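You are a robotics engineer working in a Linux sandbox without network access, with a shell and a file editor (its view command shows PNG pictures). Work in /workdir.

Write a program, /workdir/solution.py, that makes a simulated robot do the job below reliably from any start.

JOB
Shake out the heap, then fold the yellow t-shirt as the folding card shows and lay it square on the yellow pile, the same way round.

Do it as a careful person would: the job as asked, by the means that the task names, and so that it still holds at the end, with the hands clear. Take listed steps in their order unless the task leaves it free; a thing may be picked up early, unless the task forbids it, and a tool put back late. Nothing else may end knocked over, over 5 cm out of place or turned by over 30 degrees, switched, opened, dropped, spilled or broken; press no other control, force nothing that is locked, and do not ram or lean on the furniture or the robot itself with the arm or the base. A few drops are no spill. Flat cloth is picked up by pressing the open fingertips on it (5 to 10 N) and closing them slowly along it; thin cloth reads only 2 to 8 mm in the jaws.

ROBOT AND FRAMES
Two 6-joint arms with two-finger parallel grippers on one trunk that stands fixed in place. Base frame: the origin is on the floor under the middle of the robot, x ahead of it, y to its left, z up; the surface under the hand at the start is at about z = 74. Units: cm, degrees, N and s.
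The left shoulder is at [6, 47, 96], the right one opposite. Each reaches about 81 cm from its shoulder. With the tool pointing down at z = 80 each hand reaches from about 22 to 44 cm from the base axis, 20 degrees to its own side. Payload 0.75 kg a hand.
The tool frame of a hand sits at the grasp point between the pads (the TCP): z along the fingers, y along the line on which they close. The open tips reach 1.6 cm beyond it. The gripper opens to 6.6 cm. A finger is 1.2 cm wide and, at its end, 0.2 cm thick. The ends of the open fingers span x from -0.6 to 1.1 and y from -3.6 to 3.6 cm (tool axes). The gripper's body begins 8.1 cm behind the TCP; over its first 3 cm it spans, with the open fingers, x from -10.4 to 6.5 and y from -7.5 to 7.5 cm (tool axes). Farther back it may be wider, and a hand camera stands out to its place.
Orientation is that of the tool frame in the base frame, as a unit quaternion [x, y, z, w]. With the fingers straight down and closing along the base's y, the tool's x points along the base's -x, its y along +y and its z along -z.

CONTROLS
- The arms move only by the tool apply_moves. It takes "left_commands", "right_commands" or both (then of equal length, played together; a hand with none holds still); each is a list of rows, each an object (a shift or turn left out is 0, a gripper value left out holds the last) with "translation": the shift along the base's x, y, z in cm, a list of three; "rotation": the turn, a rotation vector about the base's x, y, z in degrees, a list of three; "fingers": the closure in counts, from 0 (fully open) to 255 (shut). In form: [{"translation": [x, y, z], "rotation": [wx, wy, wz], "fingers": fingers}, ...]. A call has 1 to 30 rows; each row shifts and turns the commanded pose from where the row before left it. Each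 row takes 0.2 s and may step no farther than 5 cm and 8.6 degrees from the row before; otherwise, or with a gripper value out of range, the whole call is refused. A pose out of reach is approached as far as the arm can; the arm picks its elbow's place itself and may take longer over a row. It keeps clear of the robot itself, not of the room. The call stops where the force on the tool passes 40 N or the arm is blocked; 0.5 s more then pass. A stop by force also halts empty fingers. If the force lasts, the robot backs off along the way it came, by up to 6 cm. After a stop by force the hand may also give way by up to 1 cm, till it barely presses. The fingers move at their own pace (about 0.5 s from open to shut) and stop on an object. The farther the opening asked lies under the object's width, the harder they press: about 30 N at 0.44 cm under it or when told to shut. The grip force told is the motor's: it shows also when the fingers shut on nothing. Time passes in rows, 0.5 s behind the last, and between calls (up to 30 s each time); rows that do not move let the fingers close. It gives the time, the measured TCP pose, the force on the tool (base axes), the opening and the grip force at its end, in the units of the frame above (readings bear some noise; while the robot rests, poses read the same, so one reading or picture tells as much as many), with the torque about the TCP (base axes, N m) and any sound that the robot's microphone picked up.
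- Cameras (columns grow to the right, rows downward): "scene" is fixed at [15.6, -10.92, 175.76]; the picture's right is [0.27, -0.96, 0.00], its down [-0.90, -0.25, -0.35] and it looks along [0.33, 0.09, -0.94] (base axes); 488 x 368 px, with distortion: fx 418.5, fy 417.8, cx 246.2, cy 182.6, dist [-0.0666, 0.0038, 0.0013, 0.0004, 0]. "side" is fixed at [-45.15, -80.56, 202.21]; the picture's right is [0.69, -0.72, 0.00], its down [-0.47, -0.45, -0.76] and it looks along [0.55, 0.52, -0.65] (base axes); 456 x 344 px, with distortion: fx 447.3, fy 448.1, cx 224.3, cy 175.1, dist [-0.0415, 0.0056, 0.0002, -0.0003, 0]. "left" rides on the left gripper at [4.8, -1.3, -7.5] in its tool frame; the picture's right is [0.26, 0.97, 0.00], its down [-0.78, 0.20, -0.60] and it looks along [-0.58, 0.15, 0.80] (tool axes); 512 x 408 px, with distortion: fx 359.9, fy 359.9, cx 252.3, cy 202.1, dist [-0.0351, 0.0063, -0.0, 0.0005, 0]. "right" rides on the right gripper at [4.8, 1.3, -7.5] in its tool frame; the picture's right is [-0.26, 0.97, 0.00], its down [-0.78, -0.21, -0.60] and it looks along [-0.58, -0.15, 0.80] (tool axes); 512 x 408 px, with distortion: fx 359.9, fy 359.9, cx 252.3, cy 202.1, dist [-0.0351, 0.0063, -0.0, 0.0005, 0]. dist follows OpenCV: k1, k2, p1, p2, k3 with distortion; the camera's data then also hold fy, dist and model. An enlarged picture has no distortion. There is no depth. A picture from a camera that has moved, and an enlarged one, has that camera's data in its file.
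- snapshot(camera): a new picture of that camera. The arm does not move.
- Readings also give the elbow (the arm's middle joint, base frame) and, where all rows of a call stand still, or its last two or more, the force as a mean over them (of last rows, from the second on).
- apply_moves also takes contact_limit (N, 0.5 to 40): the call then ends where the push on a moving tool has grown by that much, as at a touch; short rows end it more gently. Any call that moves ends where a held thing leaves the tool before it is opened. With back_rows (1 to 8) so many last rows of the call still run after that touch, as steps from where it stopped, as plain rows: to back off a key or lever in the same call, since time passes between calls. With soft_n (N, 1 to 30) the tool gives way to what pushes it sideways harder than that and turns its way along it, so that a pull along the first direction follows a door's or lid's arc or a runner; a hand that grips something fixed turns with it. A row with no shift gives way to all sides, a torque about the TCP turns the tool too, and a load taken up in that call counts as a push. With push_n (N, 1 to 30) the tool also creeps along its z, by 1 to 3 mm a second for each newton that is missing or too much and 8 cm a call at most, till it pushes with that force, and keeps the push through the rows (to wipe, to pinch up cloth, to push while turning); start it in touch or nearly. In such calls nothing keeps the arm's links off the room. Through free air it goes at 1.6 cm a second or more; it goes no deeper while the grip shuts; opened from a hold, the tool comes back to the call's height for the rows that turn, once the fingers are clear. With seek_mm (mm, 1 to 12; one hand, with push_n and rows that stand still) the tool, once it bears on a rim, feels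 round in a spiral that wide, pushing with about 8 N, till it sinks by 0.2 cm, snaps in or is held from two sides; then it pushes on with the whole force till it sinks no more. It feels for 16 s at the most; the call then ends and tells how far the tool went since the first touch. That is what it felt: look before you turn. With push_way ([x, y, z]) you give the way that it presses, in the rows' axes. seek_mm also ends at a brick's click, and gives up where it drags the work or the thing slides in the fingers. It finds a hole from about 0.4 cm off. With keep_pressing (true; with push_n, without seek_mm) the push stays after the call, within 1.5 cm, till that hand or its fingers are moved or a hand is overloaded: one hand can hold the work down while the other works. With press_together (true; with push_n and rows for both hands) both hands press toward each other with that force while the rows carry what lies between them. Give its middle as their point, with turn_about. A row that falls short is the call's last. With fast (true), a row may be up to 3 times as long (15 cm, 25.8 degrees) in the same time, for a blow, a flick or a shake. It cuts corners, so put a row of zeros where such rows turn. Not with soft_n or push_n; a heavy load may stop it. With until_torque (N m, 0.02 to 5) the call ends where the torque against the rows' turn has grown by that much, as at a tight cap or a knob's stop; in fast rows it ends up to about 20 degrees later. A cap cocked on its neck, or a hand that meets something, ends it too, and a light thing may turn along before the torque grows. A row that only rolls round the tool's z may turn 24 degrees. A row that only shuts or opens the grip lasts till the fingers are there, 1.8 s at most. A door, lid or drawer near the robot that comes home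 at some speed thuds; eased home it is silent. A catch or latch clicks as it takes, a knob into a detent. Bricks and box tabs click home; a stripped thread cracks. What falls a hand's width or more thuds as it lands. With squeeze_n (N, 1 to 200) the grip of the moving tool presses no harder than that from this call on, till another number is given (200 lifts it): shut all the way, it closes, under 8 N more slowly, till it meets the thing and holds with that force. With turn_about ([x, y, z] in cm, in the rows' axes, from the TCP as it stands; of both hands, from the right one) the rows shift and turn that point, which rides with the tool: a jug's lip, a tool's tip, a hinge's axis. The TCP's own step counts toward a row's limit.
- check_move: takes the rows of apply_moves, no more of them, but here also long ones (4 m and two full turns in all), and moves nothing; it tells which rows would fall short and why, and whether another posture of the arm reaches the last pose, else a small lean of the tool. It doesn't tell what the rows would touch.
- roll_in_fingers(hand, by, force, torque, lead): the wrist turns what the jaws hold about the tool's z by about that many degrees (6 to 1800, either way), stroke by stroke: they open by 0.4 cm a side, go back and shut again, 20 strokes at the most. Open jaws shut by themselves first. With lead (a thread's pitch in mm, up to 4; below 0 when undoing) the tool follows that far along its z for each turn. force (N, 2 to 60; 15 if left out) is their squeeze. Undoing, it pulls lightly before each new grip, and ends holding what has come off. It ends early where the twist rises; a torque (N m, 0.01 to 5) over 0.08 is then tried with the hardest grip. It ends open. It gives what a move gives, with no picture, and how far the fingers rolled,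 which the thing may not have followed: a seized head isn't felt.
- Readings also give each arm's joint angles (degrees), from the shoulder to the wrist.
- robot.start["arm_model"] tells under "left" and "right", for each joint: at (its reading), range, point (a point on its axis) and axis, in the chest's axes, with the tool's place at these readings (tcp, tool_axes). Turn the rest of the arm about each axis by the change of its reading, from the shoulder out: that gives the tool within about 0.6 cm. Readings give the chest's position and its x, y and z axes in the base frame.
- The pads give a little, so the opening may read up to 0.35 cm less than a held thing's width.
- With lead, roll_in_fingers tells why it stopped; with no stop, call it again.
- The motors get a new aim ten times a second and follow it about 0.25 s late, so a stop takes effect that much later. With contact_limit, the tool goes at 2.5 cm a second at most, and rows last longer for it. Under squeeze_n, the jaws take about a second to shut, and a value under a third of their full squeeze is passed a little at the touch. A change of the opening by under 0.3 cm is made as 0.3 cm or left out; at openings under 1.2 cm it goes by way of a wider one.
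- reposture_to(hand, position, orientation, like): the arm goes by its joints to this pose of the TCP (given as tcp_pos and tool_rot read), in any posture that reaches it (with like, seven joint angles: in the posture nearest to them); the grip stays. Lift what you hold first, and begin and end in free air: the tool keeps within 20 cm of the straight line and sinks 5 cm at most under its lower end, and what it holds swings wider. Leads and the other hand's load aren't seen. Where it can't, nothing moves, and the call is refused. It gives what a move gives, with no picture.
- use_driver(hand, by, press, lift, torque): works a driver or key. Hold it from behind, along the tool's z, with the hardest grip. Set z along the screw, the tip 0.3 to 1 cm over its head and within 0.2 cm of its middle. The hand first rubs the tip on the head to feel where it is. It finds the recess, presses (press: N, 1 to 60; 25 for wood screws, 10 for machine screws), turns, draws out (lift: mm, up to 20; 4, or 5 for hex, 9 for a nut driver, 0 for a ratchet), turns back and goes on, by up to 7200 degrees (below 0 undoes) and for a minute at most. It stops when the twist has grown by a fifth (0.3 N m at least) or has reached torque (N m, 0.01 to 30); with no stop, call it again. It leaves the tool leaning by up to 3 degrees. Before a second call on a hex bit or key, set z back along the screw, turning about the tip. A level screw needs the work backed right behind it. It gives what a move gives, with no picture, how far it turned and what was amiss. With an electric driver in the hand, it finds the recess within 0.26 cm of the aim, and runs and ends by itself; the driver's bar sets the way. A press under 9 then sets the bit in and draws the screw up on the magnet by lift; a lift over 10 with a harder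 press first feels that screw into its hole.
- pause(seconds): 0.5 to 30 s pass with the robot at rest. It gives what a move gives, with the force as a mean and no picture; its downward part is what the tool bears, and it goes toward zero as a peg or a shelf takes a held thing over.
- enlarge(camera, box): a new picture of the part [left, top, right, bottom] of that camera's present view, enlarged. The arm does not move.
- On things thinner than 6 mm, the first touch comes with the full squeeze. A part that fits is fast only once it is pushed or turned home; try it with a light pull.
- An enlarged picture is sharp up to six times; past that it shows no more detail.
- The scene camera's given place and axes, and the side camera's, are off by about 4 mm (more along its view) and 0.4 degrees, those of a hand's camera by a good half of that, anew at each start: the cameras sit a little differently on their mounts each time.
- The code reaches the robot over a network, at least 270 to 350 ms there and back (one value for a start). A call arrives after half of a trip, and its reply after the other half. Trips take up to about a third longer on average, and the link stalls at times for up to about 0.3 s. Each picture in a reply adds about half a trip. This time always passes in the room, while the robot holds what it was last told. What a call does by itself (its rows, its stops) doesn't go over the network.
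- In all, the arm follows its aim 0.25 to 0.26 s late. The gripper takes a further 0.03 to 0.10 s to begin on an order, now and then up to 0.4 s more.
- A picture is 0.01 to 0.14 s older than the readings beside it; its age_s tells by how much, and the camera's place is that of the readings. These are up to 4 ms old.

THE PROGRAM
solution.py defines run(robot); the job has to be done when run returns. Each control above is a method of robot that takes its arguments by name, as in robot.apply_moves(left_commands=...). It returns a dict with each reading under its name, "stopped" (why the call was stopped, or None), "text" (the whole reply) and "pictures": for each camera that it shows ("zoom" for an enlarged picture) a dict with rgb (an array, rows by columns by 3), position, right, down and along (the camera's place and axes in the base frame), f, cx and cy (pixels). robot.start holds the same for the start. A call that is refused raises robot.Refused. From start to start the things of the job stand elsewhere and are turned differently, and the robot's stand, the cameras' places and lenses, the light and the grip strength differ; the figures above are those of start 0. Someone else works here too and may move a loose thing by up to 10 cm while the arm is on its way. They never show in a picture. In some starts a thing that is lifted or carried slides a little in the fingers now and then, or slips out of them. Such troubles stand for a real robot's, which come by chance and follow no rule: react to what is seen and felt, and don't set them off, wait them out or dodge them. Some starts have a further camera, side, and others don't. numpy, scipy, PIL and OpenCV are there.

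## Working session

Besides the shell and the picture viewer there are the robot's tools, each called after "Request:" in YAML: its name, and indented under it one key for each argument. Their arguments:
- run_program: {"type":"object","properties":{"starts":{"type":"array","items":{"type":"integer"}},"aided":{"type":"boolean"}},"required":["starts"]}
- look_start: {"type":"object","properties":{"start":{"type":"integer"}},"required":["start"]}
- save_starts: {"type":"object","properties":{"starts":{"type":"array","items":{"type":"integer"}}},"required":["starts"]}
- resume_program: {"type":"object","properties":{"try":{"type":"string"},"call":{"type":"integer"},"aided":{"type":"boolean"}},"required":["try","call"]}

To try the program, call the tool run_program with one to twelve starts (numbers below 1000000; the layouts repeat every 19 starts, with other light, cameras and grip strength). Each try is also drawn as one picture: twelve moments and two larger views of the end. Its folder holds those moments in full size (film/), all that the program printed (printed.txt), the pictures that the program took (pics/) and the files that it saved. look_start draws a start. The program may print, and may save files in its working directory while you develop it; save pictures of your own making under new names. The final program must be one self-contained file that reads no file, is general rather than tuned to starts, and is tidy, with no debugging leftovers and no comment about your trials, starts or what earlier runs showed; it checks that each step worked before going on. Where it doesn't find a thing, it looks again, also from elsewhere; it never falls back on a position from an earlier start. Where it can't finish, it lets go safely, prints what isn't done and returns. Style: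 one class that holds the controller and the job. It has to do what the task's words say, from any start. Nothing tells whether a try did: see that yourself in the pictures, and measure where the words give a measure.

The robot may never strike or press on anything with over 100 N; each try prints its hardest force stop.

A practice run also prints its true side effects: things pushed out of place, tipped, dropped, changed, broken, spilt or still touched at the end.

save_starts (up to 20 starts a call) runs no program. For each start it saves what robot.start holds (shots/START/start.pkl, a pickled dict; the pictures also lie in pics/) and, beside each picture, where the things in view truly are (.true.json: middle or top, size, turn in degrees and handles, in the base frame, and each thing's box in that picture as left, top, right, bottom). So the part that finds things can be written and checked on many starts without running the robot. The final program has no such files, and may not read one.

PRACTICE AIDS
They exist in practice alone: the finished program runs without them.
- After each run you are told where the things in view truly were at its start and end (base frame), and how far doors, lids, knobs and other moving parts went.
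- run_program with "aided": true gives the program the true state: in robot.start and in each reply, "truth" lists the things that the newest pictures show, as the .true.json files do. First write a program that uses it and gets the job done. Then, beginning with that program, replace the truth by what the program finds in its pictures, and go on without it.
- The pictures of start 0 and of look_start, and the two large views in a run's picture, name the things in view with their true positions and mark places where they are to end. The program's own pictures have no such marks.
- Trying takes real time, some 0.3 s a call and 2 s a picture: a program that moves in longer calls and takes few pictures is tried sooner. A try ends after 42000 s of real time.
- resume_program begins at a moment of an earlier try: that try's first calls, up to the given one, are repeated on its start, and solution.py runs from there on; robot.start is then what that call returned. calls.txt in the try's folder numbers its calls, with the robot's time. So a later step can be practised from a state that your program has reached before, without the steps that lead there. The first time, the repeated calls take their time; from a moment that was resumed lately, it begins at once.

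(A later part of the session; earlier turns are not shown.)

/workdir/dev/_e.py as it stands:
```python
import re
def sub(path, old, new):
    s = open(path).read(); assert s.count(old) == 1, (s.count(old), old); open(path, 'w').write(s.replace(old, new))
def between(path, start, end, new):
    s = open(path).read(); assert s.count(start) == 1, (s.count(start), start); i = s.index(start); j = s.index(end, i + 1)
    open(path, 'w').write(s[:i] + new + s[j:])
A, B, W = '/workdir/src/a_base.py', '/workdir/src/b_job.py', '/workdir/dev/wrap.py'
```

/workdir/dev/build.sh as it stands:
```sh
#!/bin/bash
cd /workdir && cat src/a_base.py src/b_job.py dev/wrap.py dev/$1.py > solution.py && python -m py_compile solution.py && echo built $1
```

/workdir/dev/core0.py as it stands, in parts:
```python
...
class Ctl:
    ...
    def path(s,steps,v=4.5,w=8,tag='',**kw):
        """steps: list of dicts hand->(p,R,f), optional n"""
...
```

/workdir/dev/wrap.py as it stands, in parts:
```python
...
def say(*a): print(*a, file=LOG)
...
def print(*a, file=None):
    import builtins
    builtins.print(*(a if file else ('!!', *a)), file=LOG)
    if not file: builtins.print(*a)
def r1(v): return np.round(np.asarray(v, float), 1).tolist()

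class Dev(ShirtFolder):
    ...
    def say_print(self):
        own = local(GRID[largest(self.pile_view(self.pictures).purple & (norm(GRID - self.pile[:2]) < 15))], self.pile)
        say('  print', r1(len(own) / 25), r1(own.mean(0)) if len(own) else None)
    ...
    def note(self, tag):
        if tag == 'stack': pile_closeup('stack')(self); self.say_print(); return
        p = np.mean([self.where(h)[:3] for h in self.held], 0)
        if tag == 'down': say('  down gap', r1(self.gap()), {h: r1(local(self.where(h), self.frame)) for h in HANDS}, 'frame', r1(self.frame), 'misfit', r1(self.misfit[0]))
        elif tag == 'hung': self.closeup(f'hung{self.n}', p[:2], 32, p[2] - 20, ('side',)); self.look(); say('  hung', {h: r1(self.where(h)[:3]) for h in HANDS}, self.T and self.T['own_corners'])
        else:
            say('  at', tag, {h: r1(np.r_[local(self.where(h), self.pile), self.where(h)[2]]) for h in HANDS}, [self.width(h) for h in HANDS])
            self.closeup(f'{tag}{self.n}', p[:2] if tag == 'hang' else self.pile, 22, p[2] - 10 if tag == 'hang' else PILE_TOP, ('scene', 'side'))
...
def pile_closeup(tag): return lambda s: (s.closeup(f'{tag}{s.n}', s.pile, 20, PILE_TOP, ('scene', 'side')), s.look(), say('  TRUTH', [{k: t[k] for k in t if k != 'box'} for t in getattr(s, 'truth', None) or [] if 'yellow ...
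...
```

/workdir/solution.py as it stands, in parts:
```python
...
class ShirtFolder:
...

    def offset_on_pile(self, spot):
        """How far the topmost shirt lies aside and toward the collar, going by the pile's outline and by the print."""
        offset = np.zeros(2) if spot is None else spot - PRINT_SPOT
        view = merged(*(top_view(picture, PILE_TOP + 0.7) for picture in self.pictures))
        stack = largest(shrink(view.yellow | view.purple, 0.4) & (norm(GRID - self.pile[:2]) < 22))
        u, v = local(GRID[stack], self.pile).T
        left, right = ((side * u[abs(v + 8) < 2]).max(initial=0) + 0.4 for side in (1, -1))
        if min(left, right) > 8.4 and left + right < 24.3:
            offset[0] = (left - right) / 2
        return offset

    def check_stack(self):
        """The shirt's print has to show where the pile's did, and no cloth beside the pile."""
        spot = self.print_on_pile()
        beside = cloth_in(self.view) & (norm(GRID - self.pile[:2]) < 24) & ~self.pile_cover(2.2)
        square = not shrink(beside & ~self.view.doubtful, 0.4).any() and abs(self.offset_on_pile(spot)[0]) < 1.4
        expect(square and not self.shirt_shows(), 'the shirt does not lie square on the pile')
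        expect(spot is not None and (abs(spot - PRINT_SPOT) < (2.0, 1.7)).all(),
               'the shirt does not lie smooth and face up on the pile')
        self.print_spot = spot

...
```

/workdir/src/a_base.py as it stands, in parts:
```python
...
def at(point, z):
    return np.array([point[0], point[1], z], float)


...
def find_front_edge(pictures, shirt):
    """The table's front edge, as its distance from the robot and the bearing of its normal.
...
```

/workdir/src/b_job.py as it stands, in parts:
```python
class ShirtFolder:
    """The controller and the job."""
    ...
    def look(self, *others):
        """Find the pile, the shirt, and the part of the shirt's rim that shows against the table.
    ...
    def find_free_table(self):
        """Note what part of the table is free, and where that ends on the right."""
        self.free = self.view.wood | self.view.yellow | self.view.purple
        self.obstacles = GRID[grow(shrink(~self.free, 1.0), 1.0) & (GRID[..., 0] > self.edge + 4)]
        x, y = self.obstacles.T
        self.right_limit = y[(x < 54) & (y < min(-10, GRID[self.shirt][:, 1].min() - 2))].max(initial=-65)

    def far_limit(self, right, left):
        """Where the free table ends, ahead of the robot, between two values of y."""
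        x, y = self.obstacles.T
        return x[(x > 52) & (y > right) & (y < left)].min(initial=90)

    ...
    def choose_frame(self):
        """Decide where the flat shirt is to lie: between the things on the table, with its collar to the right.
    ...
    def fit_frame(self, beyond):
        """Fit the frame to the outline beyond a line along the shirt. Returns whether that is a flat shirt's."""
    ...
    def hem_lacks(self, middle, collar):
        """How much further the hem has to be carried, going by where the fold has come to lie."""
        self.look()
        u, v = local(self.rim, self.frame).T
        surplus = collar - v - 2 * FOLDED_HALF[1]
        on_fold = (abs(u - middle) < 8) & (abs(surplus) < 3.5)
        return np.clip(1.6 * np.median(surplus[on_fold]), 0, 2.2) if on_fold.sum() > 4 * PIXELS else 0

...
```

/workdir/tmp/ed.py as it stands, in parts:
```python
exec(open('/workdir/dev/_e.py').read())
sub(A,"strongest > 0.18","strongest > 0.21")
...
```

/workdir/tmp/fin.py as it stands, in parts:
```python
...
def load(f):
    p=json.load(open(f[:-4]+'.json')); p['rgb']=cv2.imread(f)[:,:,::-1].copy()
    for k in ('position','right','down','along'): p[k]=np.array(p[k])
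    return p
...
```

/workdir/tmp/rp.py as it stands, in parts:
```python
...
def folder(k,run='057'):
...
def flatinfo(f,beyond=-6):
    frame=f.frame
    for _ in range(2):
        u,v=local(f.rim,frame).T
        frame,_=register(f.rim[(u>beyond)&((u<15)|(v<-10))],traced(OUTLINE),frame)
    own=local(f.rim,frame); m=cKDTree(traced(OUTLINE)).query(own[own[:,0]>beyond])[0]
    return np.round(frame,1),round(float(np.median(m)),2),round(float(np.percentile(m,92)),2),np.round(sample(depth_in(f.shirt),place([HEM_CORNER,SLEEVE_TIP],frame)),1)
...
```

```bash
cd /workdir && sed -n 521,820p src/b_job.py
```

```text
        last = both(self.edge + 5.5, TABLE + 3, 2)
        last['left'] = self.carrying('left', last['left'][:3], twist=last['left'][5] - 110)
        self.move(both(start, 109), both(self.edge + 6, 90), {**last, 'speed': 5})
        self.find_shirt()

    def stretched(self, left, right, gap):
        """Poses at two points, with the right one shifted along y so that they are gap apart."""
        left, right = within_reach('left', np.r_[left, 0, 0, 0])[:3], np.array(right, float)
        right[1] = left[1] - np.sqrt(max(gap ** 2 - (right - left)[0] ** 2 - (right - left)[2] ** 2, 400))
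        return {'left': self.carrying('left', left), 'right': self.carrying('right', right)}

    def hem_line(self):
        """The y at which the flat shirt's hem is to lie, so that there is room for its collar on the right."""
        return max(min(self.right_limit + 53, self.pile_side() - 4, 12), min(self.right_limit + 49.5, 19),
                   min(self.pile_side() - 6, 6))

    def choose_frame(self):
        """Decide where the flat shirt is to lie: between the things on the table, with its collar to the right.

        Returns the y along which the left hand carries the hem, and the x up to which the table is free there.
        """
        hem = self.hem_line()
        far = self.far_limit(hem - 16, hem + 2)
        middle = np.clip(far - 22, max(35.5, min(31 + 0.5 * hem, far - 20)), max(38.5, 32 + 0.6 * hem))
        self.frame = np.array([max(self.edge + 12.3, middle), hem + HEM_CORNER[1], -90.0])
        return hem - 2, far

    def spread_out(self):
        """Shake the shirt by two corners and unroll it on the table toward the robot. The left hand keeps its hold."""
        (y, far), way = self.choose_frame(), heading(175)
        ends = place([(-14, -33), (-22, 0)], self.frame)

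        def stage(rest, lift=0, back=0):
            hanging = np.maximum(rest + (ends - ends[1]) @ way, 0)[:, None]
            ahead = hanging + 6 * min(rest / 22, 1) - back
            left, right = np.hstack([ends - way * ahead, TABLE + 1.7 + hanging + lift])
            left[0] = min(left[0], self.frame[0] + 26, far)
            return self.stretched(left, right + max(ROBOT_FRONT + 1.5 - right[0], 0) * np.array([1, 0, 1.5]), 32)

        self.move({**self.raised(HANDS, 5), 'speed': 3}, stage(49, 13, 24), speed=7)
        self.shake(*HANDS)
        self.move(stage(49, 5), {'rows': 2}, speed=4)
        self.follow([stage(rest) for rest in np.linspace(49, 0, 25)], speed=4)
        self.let_go('right')
        self.find_shirt()

    # ------------------------------------------------------------ measuring the shirt in its frame

    def own_cloth(self):
        return local(GRID[self.shirt], self.frame)

    def far_corners(self):
        """The far corner of the hem and the tip of the far sleeve."""
        own = self.own_cloth()
        return furthest(own[own[:, 1] < max(-15, own[:, 1].min() + 1)], (1, -1)), furthest(own, (1, 0.1))

    def side_at(self, side, low, high):
        """Where the cloth ends on one side of the middle line, between two places along it."""
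        own = self.own_cloth()
        return side * np.median([(side * own[abs(own[:, 1] - v) < 0.3, 0]).max(initial=0)
                                 for v in np.linspace(low, high, 9)])

    def middle_at(self, low, high):
        return (self.side_at(1, low, high) + self.side_at(-1, low, high)) / 2

    def end_at(self, end, u):
        """Where the cloth ends toward its collar (1) or its hem (-1), so far beside the middle line."""
        own = self.own_cloth()
        return end * (end * own[abs(own[:, 0] - u) < 0.5, 1]).max(initial=0)

    def ends(self):
        places = np.linspace(-7, 7, 15)
        return np.median([self.end_at(-1, u) for u in places]), np.percentile([self.end_at(1, u) for u in places], 85)

    def side_line(self, side):
        """How far from the middle line a folded side runs at the hem and at the sleeve, and how ragged it is."""
        u, v = local(self.rim, self.frame).T
        beside = (side * u > 6) & (v > -31) & (v < 6)
        expect(np.ptp(np.r_[v[beside], -12]) > 10, 'a side of the shirt is not to be seen')
        slope, at_sleeve = theilslopes(side * u[beside], v[beside], method='joint')[:2]
        ragged = np.percentile(abs(side * u[beside] - at_sleeve - slope * v[beside]), 95)
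        return np.array([at_sleeve - 33 * slope, at_sleeve]), ragged

    # ------------------------------------------------------------ folding

    def print_shows(self):
        return (self.view.purple & shrink(self.shirt, 2)).sum() > 0.6 * PIXELS ** 2

    def lay_face_down(self):
        """Turn the shirt over until it lies flat and face down. Its near side folds in as it comes down."""
        face_up, was_flat = self.print_shows(), True
        for _ in range(4 + face_up):
            self.turn_over(spread=not face_up)
            face_up, flat = not face_up or self.print_shows(), self.fit_frame(-6)
            if flat and not face_up and self.near_side_is_in():
                return
            expect(flat or was_flat, 'the shirt stays rumpled')
            was_flat = flat
        raise RuntimeError('the shirt did not come to lie flat')

    def far_side(self, beyond=0):
        """Points of the rim by the hem's far corner and on the far shoulder; None if the shirt does not lie open.

        The second point is the first one, beyond some distance from the middle line, where the shoulder lies flat.
        """
        (corner, tip), own = self.far_corners(), local(GRID[border(self.shirt)], self.frame)
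        ring = own[abs(norm(own - corner) - 1.6) < 0.2]
        sleeve = self.rim[norm(local(self.rim, self.frame) - tip + (0, 2)) < 15]
        if not len(ring) or len(sleeve) < 50 or self.shirt.sum() < OPEN_AREA:
            return None
        frame, misfit = register(sleeve, traced(OUTLINE), np.r_[place(tip - SLEEVE_TIP, self.frame), self.frame[2]])
        seam = traced([MID_SHOULDER, *HALF_OUTLINE[2:4]])
        distance, nearest = cKDTree(own).query(local(place(seam, frame), self.frame))
        flat = ((distance < 1.6) * (1 + (seam[:, 0] > beyond))).argmax()
        spots = place([furthest(ring, (-1, -1)), own[nearest[flat]]], self.frame)
        fits = norm(tip - SLEEVE_TIP) < 14 and abs(frame[2] - self.frame[2]) < 24 and np.median(misfit) < 0.6
        if fits and 23 + seam[flat, 1] < norm(spots[0] - spots[1]) < 50:
            return SimpleNamespace(spots=spots, shoulder=seam[flat])
        return None

    def far_side_grips(self, beyond, deeper):
        side = self.far_side(beyond)
        expect(side, 'the shirt does not lie open')
        along = unit(side.spots[0] - side.spots[1])
        ways = unit(normals(self.shirt, side.spots) + (along, -along))
        return {hand: self.edge_grips(hand, spot - (inside + deeper) * way, bearing(way), inside + 1.55 + deeper, 5)
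                for hand, spot, way, inside in zip(HANDS, side.spots, ways, (2.4, 2.0))}

    def turn_over(self, spread):
        """Lift the far side by its hem and its shoulder, shake the shirt and trail it, taut, toward the robot.

        With spread, all of its width is drawn out. The side by which it is held is folded in at the end.
        """
        beyond, last_height = (16.8, 0.5) if spread else (0, 3.5)
        self.take(partial(self.far_side_grips, beyond))
        held = np.array([HEM_CORNER + (-1.8, 1.8), self.far_side(beyond).shoulder - (0.3, 1.5)])
        (y, far), taut = self.choose_frame(), np.ptp(held[:, 1])
        gap = np.clip(taut, self.gap() - 0.3, self.gap() + (4 if self.gap() > 34 else 2))
        y -= max(taut - gap, 0)
        side, lengths = self.frame[0] + HEM_CORNER[0] + 2.3, HEM_CORNER[0] + held[:, 0]
        spare = np.clip(min(67, far - 0.5) - side, 0, 7)

        def stage(share, over=0):
            heights = lengths + share * (last_height - lengths)
            x = side + spare * (1 - share) - trailing(lengths, heights) + (0, 1.2 * min(over, 9))
            left, right = np.column_stack([np.maximum(x, ROBOT_FRONT + 4), (y, y), TABLE + 1.7 + heights + over])
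            return self.stretched(left, right, gap)

        self.move({**self.raised(HANDS, 5), 'speed': 3}, self.stretched((50, y, 129), (50, 0, 125.5), gap), speed=7)
        self.shake(*HANDS)
        self.move(stage(0, 13), {'rows': 2}, speed=6)
        self.follow([stage(0, 9)] + [stage(share) for share in np.linspace(0, 1, 16) ** 1.6], speed=4)
        self.find_shirt()
        self.fit_frame(2)
        now = local([self.aim[hand] for hand in HANDS], self.frame)[:, 0]
        inward = np.clip(held[:, 0] - (18.4, 19.2) - now, -2.5, 14)
        ends = self.stretched(*(at(self.aim[hand][:2] + (x, 0), TABLE + 1.7) for hand, x in zip(HANDS, inward)), gap)
        self.move({hand: arc(self.aim[hand], ends[hand], 1.8) for hand in HANDS}, speed=3)
        self.smooth_and_let_go(*HANDS)
        self.find_shirt()

    def fit_frame(self, beyond):
        """Fit the frame to the outline beyond a line along the shirt. Returns whether that is a flat shirt's."""
        frame = self.frame
        for _ in range(2):
            u, v = local(self.rim, frame).T
            expect((u > beyond).sum() > 100, 'the shirt does not lie open')
            frame, _ = register(self.rim[(u > beyond) & ((u < 15) | (v < -10))], traced(OUTLINE), frame)
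        own = local(self.rim, frame)
        misfit = cKDTree(traced(OUTLINE)).query(own[own[:, 0] > beyond])[0]
        corners = sample(depth_in(self.shirt), place([HEM_CORNER, SLEEVE_TIP], frame))
        if np.median(misfit) > 0.8 or abs(frame[2] - self.frame[2]) > 10:
            return False
        self.frame = frame
        return np.percentile(misfit, 92) < 1.45 and (corners > (-3.0, -2.2)).all()

    def near_side_is_in(self):
        line, ragged = self.side_line(-1)
        return (abs(line - FOLDED_HALF[0]) < (2.3, 1.7)).all() and ragged < 1.5

    def far_corner_grips(self, deeper):
        """Pinches that close across the shirt, at the far corner of the hem and at the tip of the far sleeve."""
        corner, tip = self.far_corners()
        side = self.side_at(1, corner[1] + 1, corner[1] + 2)
        spot = side - 2.4 - deeper, self.end_at(-1, side - 1.5) + 1.8 + deeper / 2
        grips = {hand: [grip for grip in self.corner_grips(hand, place(point, self.frame), deeper / 2)
                        if abs(wrap(grip.pose[5] - self.frame[2], 180)) < 36]
                 for hand, point in zip(HANDS, (corner, tip))}
        if not deeper:
            sweeps = self.edge_grips('left', place(spot, self.frame), self.frame[2] + 90, 3.9, 4)
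            grips['left'] = list(sweeps) or grips['left']
        return grips

    def folded_over(self, hand, line, slack, z, lean):
        """A hand's pose mirrored in a line along the shirt, and leaning further as the cloth turns over."""
        pose, across = self.aim[hand], axes(self.frame[2])[0]
        u, v = local(self.where(hand), self.frame)
        return self.carrying(hand, at(place((2 * line - u + slack, v), self.frame), TABLE + z),
                             pose[3:5] + (lean - 2 * pose[3:5] @ across) * across,
                             pose[5] - 2 * wrap(pose[5] - self.frame[2], 180))

    def fold_far_side(self):
        """Fold the far side and its sleeve in; the hands stop short and go the rest by what the camera sees."""
        lines = np.clip(2 * FOLDED_HALF[0] - self.side_line(-1)[0], 8.5, 12)
        self.take(self.far_corner_grips)
        self.move({'left': arc(self.aim['left'], self.folded_over('left', lines[0], 1.8, 2.5, 25), 4),
                   'right': arc(self.aim['right'], self.folded_over('right', lines[1], 3.5, 4.5, 41), 7)}, speed=3)
        self.find_shirt()
        further = np.clip((2.2, 2.7) * (self.side_line(1)[0] - lines), -1, (4.5, 7))[:, None] * axes(self.frame[2])[0]
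        self.move({hand: self.aim[hand] - np.r_[shift, 0, 0, 0, 0] for hand, shift in zip(HANDS, further)}, speed=2)
        self.let_go(*HANDS)
        self.find_shirt()
        line, ragged = self.side_line(1)
        expect(abs(line - lines).max() < 2 and ragged < 1.5, 'the far side did not fold along its line')

    def hem_grips(self, deeper):
        """Pinches that sweep up all layers of the hem, as near to the strip's two sides as the hands can get."""
        grips = dict.fromkeys(HANDS, [])
        for (hand, side), inset in product(zip(HANDS, (1, -1)), (2.1, 3.2, 4.3, 5.4)):
            u = self.side_at(side, -33, -28) - inset * side
            spot = place((u, self.end_at(-1, u) + 3.1 + deeper), self.frame)
            sweeps = self.edge_grips(hand, spot, self.frame[2] + 180, 5 + deeper, 7, (-20, 60))
            grips[hand] = grips[hand] or list(sweeps)
        return grips

    def fold_hem(self):
        """Draw the strip to where both hands reach its collar, and fold the hem up to that. Returns the new length."""
        self.take(self.hem_grips, force=8, thickness=0.8, least=(0.265, 0.2, 0.14))
        middle, hem_middle, collar = self.middle_at(-2, 7), self.middle_at(-33, -28), self.ends()[1]
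        shoulders = (self.end_at(1, middle - 8.6) + self.end_at(1, middle + 8.6)) / 2
        places = {hand: local(self.aim[hand], self.frame)[0] - hem_middle + middle for hand in HANDS}
        height = self.draw_strip(*place([(hem_middle, -33), (middle, shoulders)], self.frame))

        def carried(hand, short, z, turned):
            point, twist = place((places[hand], shoulders - 5 - short), self.frame), self.aim[hand][5]
            return self.carrying(hand, at(point, TABLE + z), (0, -10) if hand == 'left' else (5, 30),
                                 twist - 2 * turned * wrap(twist + 90 - self.frame[2], 180))

        path = resampled([(20, min(height, 19), 0.4), (14, 17, 0.5), (8, 13, 0.7), (3, 8, 0.9), (0, 4, 1)],
                         np.linspace(0, 1, 9))
        self.follow([kept_apart({hand: carried(hand, *stage) for hand in HANDS}) for stage in path], speed=3)
        further = np.r_[self.hem_lacks(middle, collar) * axes(self.frame[2])[1], 0, 0, 0, 0]
        self.move({hand: self.aim[hand] + further + self.lag(hand) * (1, 1, 0, 0, 0, 0) for hand in HANDS}, speed=2)
        self.let_go(*HANDS)
        self.find_shirt()
        fold, collar = self.ends()
        width = self.side_at(1, fold + 3, collar - 4) - self.side_at(-1, fold + 3, collar - 4)
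        expect(abs(width - 20.6) < 1.9 and abs(collar - fold - 24.6) < 1.6, 'the hem did not fold to the right size')
        return collar - fold

    def hem_lacks(self, middle, collar):
        """How much further the hem has to be carried, going by where the fold has come to lie."""
        self.look()
        u, v = local(self.rim, self.frame).T
        surplus = collar - v - 2 * FOLDED_HALF[1]
        on_fold = (abs(u - middle) < 8) & (abs(surplus) < 3.5)
        return np.clip(1.6 * np.median(surplus[on_fold]), 0, 2.2) if on_fold.sum() > 4 * PIXELS else 0

    def draw_strip(self, hem, collar):
        """Raise the hem and carry it along until the collar end has slid into reach. Returns the hem's height."""
        goal, own = np.array([max(39.3, self.edge + 11.6), -11.5]), local(self.rim, self.frame)
        out = goal[0] - hem[0] + 0.7 * (goal - (hem + collar) / 2)[0]
        x, y = self.aim['right'][:2] + (out, 0) - SHOULDER['right'][:2]
        along = min(np.sqrt(74.5 ** 2 - x ** 2) - y, goal[1] - collar[1] - 3)
        height = np.clip(14 + (goal[1] - collar[1] - along - 3) / 0.85, 14, 23)
        self.follow([{hand: self.aim[hand] + np.r_[share * np.array([out, along, height]), 0, 0, 0] for hand in HANDS}
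                     for share in ((0.5, 0.2, 0.4), (1, 1, 1))], speed=3)
        self.find_shirt()
        self.frame = self.frame + np.r_[goal - collar, 0]
        for _ in range(2):
            u, v = local(self.rim, self.frame).T
            self.frame, misfit = register(self.rim[(v > -2) & (abs(u) < 17)], own[own[:, 1] > -6], self.frame, 20)
        expect(np.median(misfit) < 0.8, 'the shirt did not slide along as a whole')
        return height

    # ------------------------------------------------------------ stacking

    def pusher(self, way, length, turn, overhang):
        """The hand and the poses that push the pile by a side, or None.

        overhang is how far the fingers' face may lean over the pile.
        """
        side = round(wrap(way - self.pile[2]) / 90) % 2
        lever = -130 * np.radians(turn) / length
        if abs(lever) > FOLDED_HALF[side] - 4.5:
            return None

        def spot(share, gap):
            middle, now = after_push(self.pile, way, share * length, share * turn)[:2], way + share * turn
            return np.r_[middle - (FOLDED_HALF[1 - side] + gap) * heading(now) + lever * heading(now + 90), now]

        touch, hands = 0.6 - 1.1 * heading(way - self.pile[2])[0], [hand for hand in HANDS if hand not in self.held]
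        for gap, tilt, hand in product((3.6, touch + 2.2, 2.6), range(-12, overhang + 1, 4), hands):
            spots = [spot(0, gap), *(spot(share, touch) for share in (0, 0.33, 0.67, 1)), spot(1, 3)]
            for facing, lean in ((180, tilt), (0, 12 - tilt)):
                turns = [wrap(now + facing - outward(hand, (x, y))) for x, y, now in spots]
                poses = [np.r_[x, y, TABLE + 1.1, lean * heading(now + facing), outward(hand, (x, y)) + turned]
                         for (x, y, now), turned in zip(spots, turns)]
                if (max(np.abs(turns)) < 160 and poses[0][0] > ROBOT_FRONT + 0.9
                        and all(arm_can(hand, pose[:3], pose[None, 3:5], 58.0)[0] and off_deck(pose) > 0.3
```

```bash
cd /workdir && sed -n 821,1090p src/b_job.py; for d in runs/057_*; do echo $d $(tail -1 $d/calls.txt | cut -c1-60); done; cat tmp/rp.py; cat tmp/meas.py; cat tmp/fin.py
```

```text
                                for pose in poses)
                        and (heading(way)[0] > -0.7 or self.off_card(poses[0]))
                        and off_body(self.for_motors(hand, poses[0]))
                        and self.reaches(hand, poses[0] + 14 * RISE, poses[0], poses[-2])):
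                    return hand, poses
        return None

    def slide_pile(self, shortfall, enough, overhang=24, nearest=39, keep_left_of=-np.inf):
        """Push the pile until the shortfall of its frame is small enough, or no push lessens it."""
        def room(pile):
            return pile[:2] - (max(self.edge + 9, nearest), keep_left_of + half_spans(pile)[1])

        for _ in range(6):
            if shortfall(self.pile) <= enough:
                return
            options, least_room = [], np.minimum(room(self.pile) - 0.6, 0)
            ways = [way for way in self.pile[2] + np.arange(0, 360, 90)
                    if self.pile[1] - 16 * heading(way)[1] > keep_left_of]
            for push in product(ways, np.arange(2, 19, 1.5), np.arange(-36, 37, 4)):
                end = after_push(self.pile, *push)
                if (room(end) > least_room).all() and shortfall(end) < shortfall(self.pile) - 0.5:
                    options.append((shortfall(end) + 0.04 * push[1] + 0.045 * abs(push[2]), push))
            plans = ((push, self.pusher(*push, overhang)) for _, push in sorted(options))
            push, plan = next((item for item in plans if item[1]), (None, None))
            if plan is None:
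                return
            hand, poses = plan
            self.pile_was.append(self.pile)
            self.move({hand: poses[0] + 14 * RISE, 'opening': FULL_OPENING, 'speed': 10}, {}, {hand: poses[0] + RISE})
            sag = self.lag(hand) * RISE
            self.move({hand: poses[0] + sag}, {hand: [pose + sag for pose in poses[1:-1]], 'speed': 1.3},
                      {hand: poses[-1] + sag})
            self.park(hand)
            self.pile = after_push(self.pile, *push)
            self.look()

    def make_room(self, y):
        """Push the pile aside until all of it lies to the left of y."""
        self.slide_pile(lambda pile: max(y + 1.5 - pile[1] + half_spans(pile)[1], 0), 1.5)

    def fetch_pile(self):
        """Push the pile to where the right hand, too, can lay its corner of the shirt on it."""
        home, packet_end = (self.pile_was or [self.pile])[0], GRID[self.shirt][:, 1].max() + 0.7

        def beyond(pile):
            return max(norm(place((-9.2, 6.7), pile) - SHOULDER['right'][:2]) - 72.5, 0)

        def shortfall(pile):
            beside_packet = np.r_[pile[0], min(pile[1], packet_end + half_spans(pile)[1]), pile[2]]
            askew = max(abs(wrap(pile[2] - 8)) - 11, 0) + 3 * max(abs(wrap(pile[2] - home[2])) - 15, 0)
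            return beyond(pile) + 1.5 * beyond(beside_packet) + 0.1 * askew

        self.slide_pile(shortfall, 1.4, keep_left_of=packet_end)
        self.slide_pile(beyond, 2.5, nearest=36.5, keep_left_of=packet_end)
        expect(beyond(self.pile) < 3.5, 'the pile is out of reach of the right hand')

    def side_at_collar(self, side):
        """Where the packet ends on one side, near its collar; there its lower half may be the narrower one."""
        collar = self.ends()[1]
        body, shoulder = (side * self.side_at(side, collar - far, collar - near) for far, near in ((9, 3), (3.3, 2.5)))
        return side * np.clip(shoulder + 0.35, body - 1.1, body)

    def collar_grips(self, deeper):
        """Pinches that sweep up all layers of the packet at the two corners beside the collar."""
        collar, tilt, grips = self.ends()[1], 9 - 5 * deeper, {}
        for hand, side, outer in zip(HANDS, (-1, 1), (-38, 45)):
            spot = self.side_at_collar(side) - (3.25 + 1.2 * deeper) * side, collar - 7
            sweep = partial(self.edge_grips, hand, place(spot, self.frame), self.frame[2] + outer, 6.4)
            grips[hand] = list(sweep(tilt, (-12, 12), 66)) or sweep(tilt / 2, (-24, 24), 80)
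        return grips

    def take_collar_end(self, length):
        """Take the packet by its collar end. Returns what it is like."""
        self.take(self.collar_grips, force=10, thickness=2, least=(0.47, 0.44, 0.4))
        collar = self.ends()[1]
        fold = collar - length
        near, far = map(self.side_at_collar, (-1, 1))
        frame = np.r_[place((self.middle_at(fold + 3, collar - 6), fold), self.frame), self.frame[2]]
        held = {hand: np.r_[self.where(hand)[:3], self.aim[hand][3:]] for hand in HANDS}
        return SimpleNamespace(frame=frame, grips=held, length=length, half_width=(far - near) / 2,
                               hang=np.mean([local(grip, frame)[1] for grip in held.values()]))

    def holding(self, packet, frame, v, z, hung, pitch=0.0):
        """The hands' poses over a frame that lies on the packet's fold and faces as its collar first did.

        As the packet comes to hang, they draw its top edge straight; with pitch they tip that edge over.
        """
        poses, across, turned = {}, axes(frame[2])[0], frame[2] - packet.frame[2]
        for (hand, grip), inward in zip(packet.grips.items(), (1, -1)):
            lean = grip[3:5] @ axes(packet.frame[2]).T @ axes(frame[2])
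            ridge = heading(grip[5] + turned) * np.sign(inward * heading(grip[5] + turned) @ across)
            slant = abs(wrap(grip[5] + 90 - packet.frame[2], 180)) + lean @ ridge
            lying = np.r_[place((local(grip, packet.frame)[0], v), frame), z, lean, grip[5] + turned]
            tip = place((-inward * (packet.half_width - 1.4), v), frame)
            twist = max(frame[2] + 90 + inward * pitch, outward(hand, tip) - 165)
            poses[hand] = lying + hung * (np.r_[tip, z, inward * slant * across, twist] - lying)
        return kept_apart(poses)

    def levelled(self, poses):
        """Poses that make up for the arms' sag, but not for the pull of the cloth between the hands."""
        return {hand: pose + self.lag(hand) * (1, 0, 1, 0, 0, 0) for hand, pose in poses.items()}

    def laying_frame(self, packet, v=0.0, miss=(0, 0)):
        """The frame under the hands, when they have gone v from over the pile's fold toward its collar.

        It makes up for a packet that hangs crooked, so that it would miss its place by that much.
        """
        (aside, too_far), share = miss, v / packet.hang
        u = 1.6 * share - 1.2 - aside * (1.73 - 1.33 * share)
        facing = packet.frame[2] + wrap(self.pile[2] + 270 - packet.frame[2]) - 90
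        return np.r_[place((u, v + 0.1 - too_far - packet.length / 2), self.pile), facing - 2.5 + 2.2 * aside]

    def swing_round(self, packet):
        """Lift the packet until it hangs, and turn it round on the way to the pile."""
        hang, first, last = packet.hang, packet.frame, self.laying_frame(packet)
        high, lifted = PILE_TOP + hang + 4, np.r_[place((0, hang / 2), first), first[2]]
        rising = [(hang - 1, TABLE + 6, 0), (0.7 * hang, TABLE + 0.75 * hang, 0.15), (hang / 2, TABLE + hang + 2, 0.3),
                  (hang / 2, high, 0.3)]
        self.follow([self.holding(packet, first, *stage) for stage in rising]
                    + [self.holding(packet, lifted + share * (last - lifted), 0, high, 0.3 + 0.7 * share)
                       for share in np.linspace(0.1, 1, 10)], speed=3.5)

    def lay_on_pile(self, packet):
        """Set the fold on the pile's and lay the packet down backward; if it lands amiss, raise it and aim anew."""
        hang, miss, least = packet.hang, np.zeros(2), 0.32
        path = resampled([(0, hang + 1.5, 0), (0.5, hang - 0.5, 12), (0.5 * hang, 0.75 * hang, 25),
                          (0.8 * hang, 0.45 * hang, 38), (hang, 4, 50)], np.linspace(0, 1, 9))

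        def over(v, z, pitch=0.0):
            return self.holding(packet, self.laying_frame(packet, v, miss), 0, PILE_TOP + z, 1, pitch)

        for tries_left in (2, 1, 0):
            self.follow([self.levelled(over(0, hang + 5)), over(0, hang + 2.5)], speed=2)
            widths = np.array([self.width(hand) for hand in HANDS])
            expect((widths > least).all(), 'some layers slipped from the fingers')
            least = 0.78 * widths
            for stages in (path[:1], path[1:5], path[5:]):
                self.follow([self.levelled(over(*stage)) for stage in stages], speed=3)
            offset = self.offset_on_pile(self.print_on_pile(), packet.length)
            if (abs(offset) < (1.05, 1.0)).all() or not tries_left:
                return
            self.follow([self.levelled(over(*stage)) for stage in [*path[::-1], (0, hang + 4)]], speed=3)
            miss = np.clip(miss + (0.85, 0.9) * offset, -2.5, 2.5)

    def stack(self, length):
        """Turn the packet over onto the pile, and smooth the corners by which it was held."""
        packet = self.take_collar_end(length)
        self.print_spot, self.pile_top = None, PILE_TOP + 2.5
        self.swing_round(packet)
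        self.lay_on_pile(packet)
        self.let_go(*HANDS)
        for start, end in (((0, -1), (0, 13.5)), ((2, -1), (9.5, 12.5)), ((-2, -1), (-9.5, 12.5))):
            self.stroke(start, end)
        self.park('left')
        self.check_stack(length)

    def stroke(self, start, end):
        """Brush the shirt on the pile with the spread fingers of the left hand."""
        first, last = (np.r_[point, PILE_TOP + 3.1, 0, 0, self.pile[2] - 180]
                       for point in place([start, end], self.pile))
        self.move({'left': first + 12 * RISE, 'opening': 4, 'speed': 10}, {}, {'left': first + 3 * RISE})
        sag = self.lag('left') * RISE
        self.move({'left': [first + sag, last + sag]}, {'left': last + 8 * RISE}, speed=2.5)

    def print_on_pile(self):
        """Where on the pile the print of the topmost shirt lies; None if it is hidden."""
        self.look()
        view, distance = self.pile_view(self.pictures), norm(GRID - place(PRINT_SPOT, self.pile))
        purple = largest(view.purple & (distance < 13))
        area = purple.sum() / PIXELS ** 2
        expect(area > 7 or view.yellow[distance < 4].mean() < 0.7, 'the folded shirt has come open')
        return local(GRID[purple].mean(0), self.pile) if area > (14 if self.held else 19) else None

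    def offset_on_pile(self, spot, length):
        """How far the topmost shirt lies aside and toward the collar, going by the pile's outline and by the print."""
        offset = np.zeros(2) if spot is None else spot - PRINT_SPOT - (0, length / 2 - FOLDED_HALF[1])
        view = merged(*(top_view(picture, PILE_TOP + 0.7) for picture in self.pictures))
        stack = largest(shrink(view.yellow | view.purple, 0.4) & (norm(GRID - self.pile[:2]) < 22))
        u, v = local(GRID[stack], self.pile).T
        left, right = ((side * u[abs(v + 8) < 2]).max(initial=0) + 0.4 for side in (1, -1))
        if min(left, right) > 8.4 and left + right < 24.3:
            offset[0] = (left - right) / 2
        return offset

    def check_stack(self, length):
        """The shirt's print has to show where the pile's did, and no cloth beside the pile."""
        spot = self.print_on_pile()
        aside, too_far = self.offset_on_pile(spot, length)
        beside = cloth_in(self.view) & (norm(GRID - self.pile[:2]) < 24) & ~self.pile_cover(2.2)
        square = not shrink(beside & ~self.view.doubtful, 0.4).any() and abs(aside) < 1.4
        expect(square and not self.shirt_shows(), 'the shirt does not lie square on the pile')
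        expect(spot is not None and abs(spot[0] - PRINT_SPOT[0]) < 2 and abs(too_far) < 1.7,
               'the shirt does not lie smooth and face up on the pile')
        self.print_spot = spot

    def clear_pile(self):
        """Take the shirt off the pile, by its middle or by a part that hangs over."""
        def on_top(deeper):
            spot = at(place((0, 10 * deeper - 2), self.pile), PILE_TOP)
            return {'left': [self.grip('left', 0, within_reach('left', np.r_[spot, 0, 0, outward('left', spot)]), 4.5)]}

        self.look()
        if not self.shirt_shows():
            self.take(on_top, thickness=2.5)
        elif (self.shirt & self.pile_cover(2)).any():
            self.take_corner('left', lambda shirt: GRID.reshape(-1, 2)[depth_in(shirt).argmax()])
        if self.held:
            self.move(self.raised(['left'], 22), speed=4)
            self.lay_aside()
        self.print_spot, self.pile_top = PRINT_SPOT, PILE_TOP
        self.look()

    def return_pile(self):
        """Push the pile back the way it came."""
        places = self.pile_was[::-1]
        for goal in places:
            if pile_distance(places[-1], self.pile) > 3.2:
                self.slide_pile(partial(pile_distance, goal), 2.2 if goal is places[-1] else 2.8, 0, min(goal[0], 39))
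        for goal in places[-1:]:
            self.slide_pile(partial(pile_distance, goal), 4.0, 12, min(goal[0], 39))
        self.pile_was = places[-1:]

    # ------------------------------------------------------------ the job

    def attempt(self):
        if self.print_spot is None:
            self.clear_pile()
        if self.pile_was and self.pile[1] < self.pile_was[0][1]:
            self.return_pile()
        self.shake_out()
        self.make_room(12)
        self.lay_face_down()
        self.fold_far_side()
        length = self.fold_hem()
        self.fetch_pile()
        self.stack(length)

    def succeeds(self, step):
        """Run a step. If it goes wrong, say why, take the free hands away and lay down whatever is held."""
        troubles = RuntimeError, ValueError, IndexError, self.robot.Refused
        try:
            step()
            return True
        except troubles as trouble:
            print(f'A step went wrong: {trouble}.')
        remedies = [partial(self.let_go, hand) for hand in HANDS[::-1] if hand not in self.held]
        if any(self.aim[hand][2] > TABLE + 7 or self.shirt.sum() < OPEN_AREA for hand in self.held):
            remedies.append(partial(self.lay_aside, 132))
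        for remedy in remedies + [partial(self.let_go, hand) for hand in HANDS]:
            with suppress(*troubles):
                remedy()
        return False

    def run(self):
        """Do the job. Where a step goes wrong, the shirt is shaken out and folded anew."""
        ready = any(self.succeeds(self.survey) for _ in range(2))
        stacked = ready and any(self.succeeds(self.attempt) for _ in range(MOST_ATTEMPTS)
                                if self.state['time_s'] < PATIENCE)
        any(self.succeeds(self.return_pile) for _ in range(2))
        if not stacked:
            print('Not done: the shirt does not lie neatly folded on its pile.')
        if self.pile_was and pile_distance(self.pile_was[0], self.pile) > 5:
            print('Not done: the pile is not back in its place.')


def run(robot):
    ShirtFolder(robot).run()
runs/057_start300 908 2081.4 s snapshot
runs/057_start301 394 891.0 s snapshot
runs/057_start302 196 384.6 s snapshot
runs/057_start303 556 1268.0 s snapshot
runs/057_start304 310 690.3 s snapshot
runs/057_start305 978 2231.2 s snapshot
runs/057_start306 212 452.0 s snapshot
runs/057_start307 701 1622.8 s snapshot
runs/057_start308 175 347.0 s snapshot
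runs/057_start309 211 434.9 s snapshot
runs/057_start310 898 2188.4 s apply_moves
runs/057_start311 222 447.5 s snapshot
import sys,pickle; sys.path.insert(0,'/workdir/tmp')
from seq import *
exec(open('/workdir/src/a_base.py').read()); exec(open('/workdir/src/b_job.py').read())
def folder(k,run='057'):
    S=scenes(run,k); st=pickle.load(open(f'/workdir/shots/{k%19}/start.pkl','rb'))
    class R:
        start=st
        def check_move(**k): return {'text':'ok'}
    f=ShirtFolder(R); f.S=S
    def at_(i,held=()):
        f.P={'scene':load(S[i][2]),'side':load(S[i][3])}; f.held=set(held); f.look(); return f
    f.snapshot=lambda c:f.P[c]; f.at=at_
    at_(0); f.edge,_=find_front_edge(f.pictures[:2],f.shirt); f.line_up_side_camera(); at_(1); f.find_free_table()
    return f
def draw(f,label='',box=(72,16,45,-62),outline=True,s=1):
    im=f.view.rgb[:,:,::-1].copy()
    c=np.round(to_cell(f.rim)).astype(int); im[c[:,1],c[:,0]]=(0,0,255)
    if outline and f.frame is not None: cv2.polylines(im,[np.round(to_cell(place(OUTLINE,f.frame))).astype(np.int32)],True,(255,0,0),1)
    a=np.round(to_cell([(box[0],box[2]),(box[1],box[3])])).astype(int); im=im[a[0,1]:a[1,1],a[0,0]:a[1,0]].copy()
    if s!=1: im=cv2.resize(im,None,fx=s,fy=s,interpolation=cv2.INTER_AREA)
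    cv2.putText(im,label,(2,12),0,0.45,(255,0,0),1); return im
def flatinfo(f,beyond=-6):
    frame=f.frame
    for _ in range(2):
        u,v=local(f.rim,frame).T
        frame,_=register(f.rim[(u>beyond)&((u<15)|(v<-10))],traced(OUTLINE),frame)
    own=local(f.rim,frame); m=cKDTree(traced(OUTLINE)).query(own[own[:,0]>beyond])[0]
    return np.round(frame,1),round(float(np.median(m)),2),round(float(np.percentile(m,92)),2),np.round(sample(depth_in(f.shirt),place([HEM_CORNER,SLEEVE_TIP],frame)),1)
def save(ims,cols): cv2.imwrite('/workdir/tmp/a.png',montage(ims,cols,None,1))
exec(open('/workdir/tmp/rp.py').read())
from multiprocessing import Pool
def measure(a):
    run,k,before,after=a
    f=folder(k,run); f.pile=None; f.at(before); pile=f.pile.copy()
    def purple(z):
        v=merged(*(top_view(p,z) for p in f.pictures)); return ndimage.binary_fill_holes(largest(v.purple&(norm(GRID-pile[:2])<13)))
    ref=local(GRID[border(purple(PILE_TOP))],pile); im0=top(f.scene,pile,PILE_TOP,16,256)
    f.print_spot,f.pile_top=None,PILE_TOP+2.5; f.at(after); pts=GRID[border(purple(PILE_TOP+2.5))]
    fr,m=register(pts,ref,np.r_[pile[:2]+pts.mean(0)-place(ref.mean(0),pile),pile[2]])
    im=top(f.scene,pile,PILE_TOP+1.6,16,256)
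    for i in (im0,im):
        for mg,c in ((0,(255,0,0)),(2.5,(0,0,255)),(-2.5,(0,0,255))):
            h=((FOLDED_HALF+mg)*8).astype(int); cv2.rectangle(i,tuple(128-h),tuple(128+h),c,1)
    cv2.putText(im0,f'{k} pile',(2,9),0,0.4,(255,0,0),1); cv2.putText(im,f'{k} turn {fr[2]-pile[2]:.0f}',(2,9),0,0.4,(255,0,0),1)
    return im0,im
if __name__=='__main__':
    run=sys.argv[1]; J=[(run,*map(int,a.split(':'))) for a in sys.argv[2:]]
    with Pool(2) as p: R=p.map(measure,J,1)
    save([R[0][0],R[1][0]]+[r[1] for r in R],4)
import sys,glob,json,re,os; sys.path.insert(0,'/workdir/dev'); sys.path.insert(0,'/workdir')
from mont import montage
exec(open('/workdir/src/a_base.py').read())
def load(f):
    p=json.load(open(f[:-4]+'.json')); p['rgb']=cv2.imread(f)[:,:,::-1].copy()
    for k in ('position','right','down','along'): p[k]=np.array(p[k])
    return p
def files(run,k,cam): return sorted(glob.glob(f'/workdir/runs/{run}_start{k}/pics/*_{cam}.png'),key=lambda f:int(os.path.basename(f).split('_')[0]))
def crop(p,c,z=79,r=19,S=300):
    u,v=project(p,np.r_[c[:2],z]); d=(np.r_[c[:2],z]-p['position'])@p['along']; h=r*p['f']/d
    M=np.array([[S/2/h,0,S/2-u*S/2/h],[0,S/2/h,S/2-v*S/2/h]])
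    return cv2.warpAffine(p['rgb'][:,:,::-1],M,(S,S),flags=cv2.INTER_CUBIC)
def top(p,frame,z,r=19,S=300):
    g=(np.arange(S)-S/2)/S*2*r; U,V=np.meshgrid(-g,-g)
    pts=place(np.stack([U,V],-1),frame); px=project(p,np.dstack([pts,np.full((S,S),z)])).astype(np.float32)
    return cv2.remap(p['rgb'][:,:,::-1].copy(),px[...,0],px[...,1],cv2.INTER_CUBIC)
END={300:(36.1,27.9),301:(43.9,33.5),302:(37.1,34.5),303:(43.5,35.4),304:(38.4,23.7),306:(51.9,27.3),307:(35.9,22.3),308:(34.1,37.2),309:(44.6,41.5),311:(51.1,40.7)}
if __name__=='__main__':
    ims=[];lab=[]
    for k,c in END.items():
        for cam in ('scene','side'):
            ims.append(crop(load(files('057',k,cam)[-1]),np.array(c)+(1.5,0),S=310)); lab.append(f'{k} {cam}')
    cv2.imwrite('/workdir/tmp/a.png',montage(ims,4,lab,1))
```

```bash
cd /workdir && python - <<'E'
exec(open('/workdir/dev/_e.py').read())
sub(W,"""    def offset_on_pile(self, spot):
        if self.held: self.note('laid')
        o = super().offset_on_pile(spot)""","""    def hem_lacks(self, *a):
        o = super().hem_lacks(*a); say('  lacks', r1(o)); return o
    def offset_on_pile(self, spot, length):
        if self.held: self.note('laid')
        o = super().offset_on_pile(spot, length)""")
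sub(W,"""    def check_stack(self):
        pile_closeup('brush')(self); self.say_print()
        super().check_stack()""","""    def check_stack(self, length):
        pile_closeup('brush')(self); self.say_print()
        super().check_stack(length)""")
E
bash dev/build.sh v5 && (timeout 100 python dev/mock2.py 0 >/dev/null 2>tmp/m0.err & timeout 100 python dev/mock2.py 4 >/dev/null 2>tmp/m4.err; wait); cat dev/a_base_v8.py dev/b_job_v8.py > solution.py; tail -3 tmp/m0.err tmp/m4.err; for k in 0 4; do grep -E '^(!!|##|== end)|lacks|offset|Error' tmp/mock/start$k/log.txt | head -20; done; awk 'length>120' src/*.py
```

```text
built v5
## attempt 0
  lacks 0.0
  offset [2.6, -0.5]
  offset [2.6, -0.5]
  offset [2.6, -0.5]
  offset [2.6, -0.5]
!! EXPECT the shirt does not lie square on the pile
!! EXPECT the shirt does not lie smooth and face up on the pile
## DONE wall 32 pile off 0.0
== end call 260 wall 32 t 336.1
## attempt 0
  lacks 0.0
  offset [0.0, 0.0]
  offset [0.0, 0.0]
!! EXPECT the shirt does not lie square on the pile
!! EXPECT the shirt does not lie smooth and face up on the pile
## DONE wall 29 pile off 0.9
== end call 242 wall 29 t 322.1
tail: option used in invalid context -- 3
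```

```bash
cd /workdir && for r in 040 041 042 043 044 045 046 047 048 049 050 051 052 053 054 055 056; do n=$(ls -d runs/${r}_* | wc -l); echo -n "$r n=$n: "; for d in $(ls -d runs/${r}_* | head -5); do echo -n "$(grep '== end' $d/log.txt 2>/dev/null | awk '{printf "%s/%s ", $6, $8}')"; done; echo; done
```

```text
040 n=12: 2099/153.8 5506/283.7 5711/372.0 6/6.1 6422/389.8 
041 n=12: 4868/440.1 3563/325.6 5289/457.9 6173/645.2 5567/458.6 
042 n=12: 6954/407.0 6937/465.6 6956/446.7 6916/462.6 6938/460.6 
043 n=12: 6941/410.8 6965/429.3 6957/457.1 6953/441.2 6935/396.2 
044 n=0: 
045 n=0: 
046 n=12: 7201/531.2 4678/436.9 7219/528.8 4372/336.7 5323/412.8 
047 n=12: 7813/785.5 3759/375.3 5592/558.0 4345/396.2 3974/357.1 
048 n=0: 
049 n=0: 
050 n=10: 68/2.2 74/2.2 65/2.3 61/2.1 69/2.1 
051 n=6: 188/2.2 197/2.3 191/2.1 178/2.0 191/2.2 
052 n=12: 7812/962.5 119/90.5 3625/358.2 3788/465.9 7808/930.4 
053 n=1: 83/2.2 
054 n=12: 123/80.9 107/67.8 107/70.7 111/67.0 115/71.7 
055 n=12: 7811/509.0 7805/621.0 7310/602.0 4884/378.5 7812/571.4 
056 n=1: ls: cannot access 'runs/044_*': No such file or directory
ls: cannot access 'runs/044_*': No such file or directory
ls: cannot access 'runs/045_*': No such file or directory
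ls: cannot access 'runs/045_*': No such file or directory
ls: cannot access 'runs/048_*': No such file or directory
ls: cannot access 'runs/048_*': No such file or directory
ls: cannot access 'runs/049_*': No such file or directory
ls: cannot access 'runs/049_*': No such file or directory
```

```bash
cd /workdir && cat > tmp/cmp.py <<'E'
import sys,pickle,glob,os,types,numpy as np
from multiprocessing import Pool
def mod(*fs):
    m=types.ModuleType('m'); exec(''.join(open(f).read() for f in fs),m.__dict__); return m
OLD=mod('dev/a_base_v8.py','dev/b_job_v8.py'); NEW=mod('src/a_base.py','src/b_job.py')
def one(k):
    st=pickle.load(open(f'shots/{k}/start.pkl','rb')); out=[]
    for M in (OLD,NEW):
        class R: start=st
        f=M.ShirtFolder(R); f.snapshot=lambda c:st['pictures'][c]
        try:
            f.look(); f.edge,t=M.find_front_edge(f.pictures[:2],f.shirt); f.find_free_table()
            out.append(np.round([f.edge,t,f.right_limit,f.far_limit(-20,30),f.far_limit(-10,8),f.shirt.sum()/25,*(f.pile if f.pile is not None else (0,0,0))],1))
        except Exception as e: out.append(np.zeros(9))
    return k,out
if __name__=='__main__':
    ks=sorted(int(os.path.basename(d)) for d in glob.glob('shots/*'))[:57]
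    with Pool(2) as p:
        n=0
        for k,(a,b) in p.imap(one,ks):
            n+=1
            if (abs(a-b)>[.5,1.5,1,1,1,.06*a[5]+5,.4,.4,2]).any(): print(k,a.tolist(),'\n  ',b.tolist())
    print(n,'compared')
E
OMP_NUM_THREADS=1 timeout 110 python tmp/cmp.py; cat > tmp/c310.py <<'E'
exec(open('/workdir/tmp/rp.py').read())
f=folder(310); f.at(9); f.choose_frame(); print(310,f.fit_frame(-6),flatinfo(f))
f=folder(300); print(300,f.right_limit,f.edge)
E
timeout 40 python tmp/c310.py
```

```text
57 compared
310 True (array([ 38. , -28.9, -90.5]), 0.19, 0.63, array([ 0.1, -0.5], dtype=float32))
300 -43.599999999999994 19.4
```

```bash
cd /workdir && cp src/a_base.py dev/a_base_v9.py && cp src/b_job.py dev/b_job_v9.py && cat src/a_base.py src/b_job.py > solution.py && python -m py_compile solution.py
```

```text
(no output)
```

Request:
run_program:
  starts: [13]
  aided: true

```text
start 13: the program ran to its end; ended at 37 s after 22 calls; force stops 0; side effects: none; picture: runs/058_start13/film.png
truly, at the start (base frame, cm): yellow t-shirt middle [54.0, 15.1, 77.5], its own corners (two of the hem, then the upper outer ends) [[59.5, 11.6, 74.1], [52.7, 13.0, 74.1], [48.7, 24.3, 74.1], [55.8, 19.3, 74.1]], the middle of its top edge [54.9, 17.6, 81.6], 17% lying open; folded yellow t-shirt middle [37.8, 33.4, 77.1], turned -35.0 degrees; folded yellow t-shirt middle [37.7, 35.1, 75.0], turned -38.0 degrees; folding card middle [65.2, 48.2, 88.5], turned -33.0 degrees
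truly, at the end (base frame, cm): yellow t-shirt middle [54.0, 15.1, 77.5], its own corners (two of the hem, then the upper outer ends) [[59.5, 11.6, 74.1], [52.7, 13.0, 74.1], [48.7, 24.3, 74.1], [55.8, 19.3, 74.1]], the middle of its top edge [54.9, 17.6, 81.6], 17% lying open; folded yellow t-shirt middle [37.8, 33.4, 77.1], turned -35.0 degrees; folded yellow t-shirt middle [37.7, 35.1, 75.0], turned -38.0 degrees
A step went wrong: the table does not lie in reach of both hands.
A step went wrong: the table does not lie in reach of both hands.
Not done: the shirt does not lie neatly folded on its pile.
```

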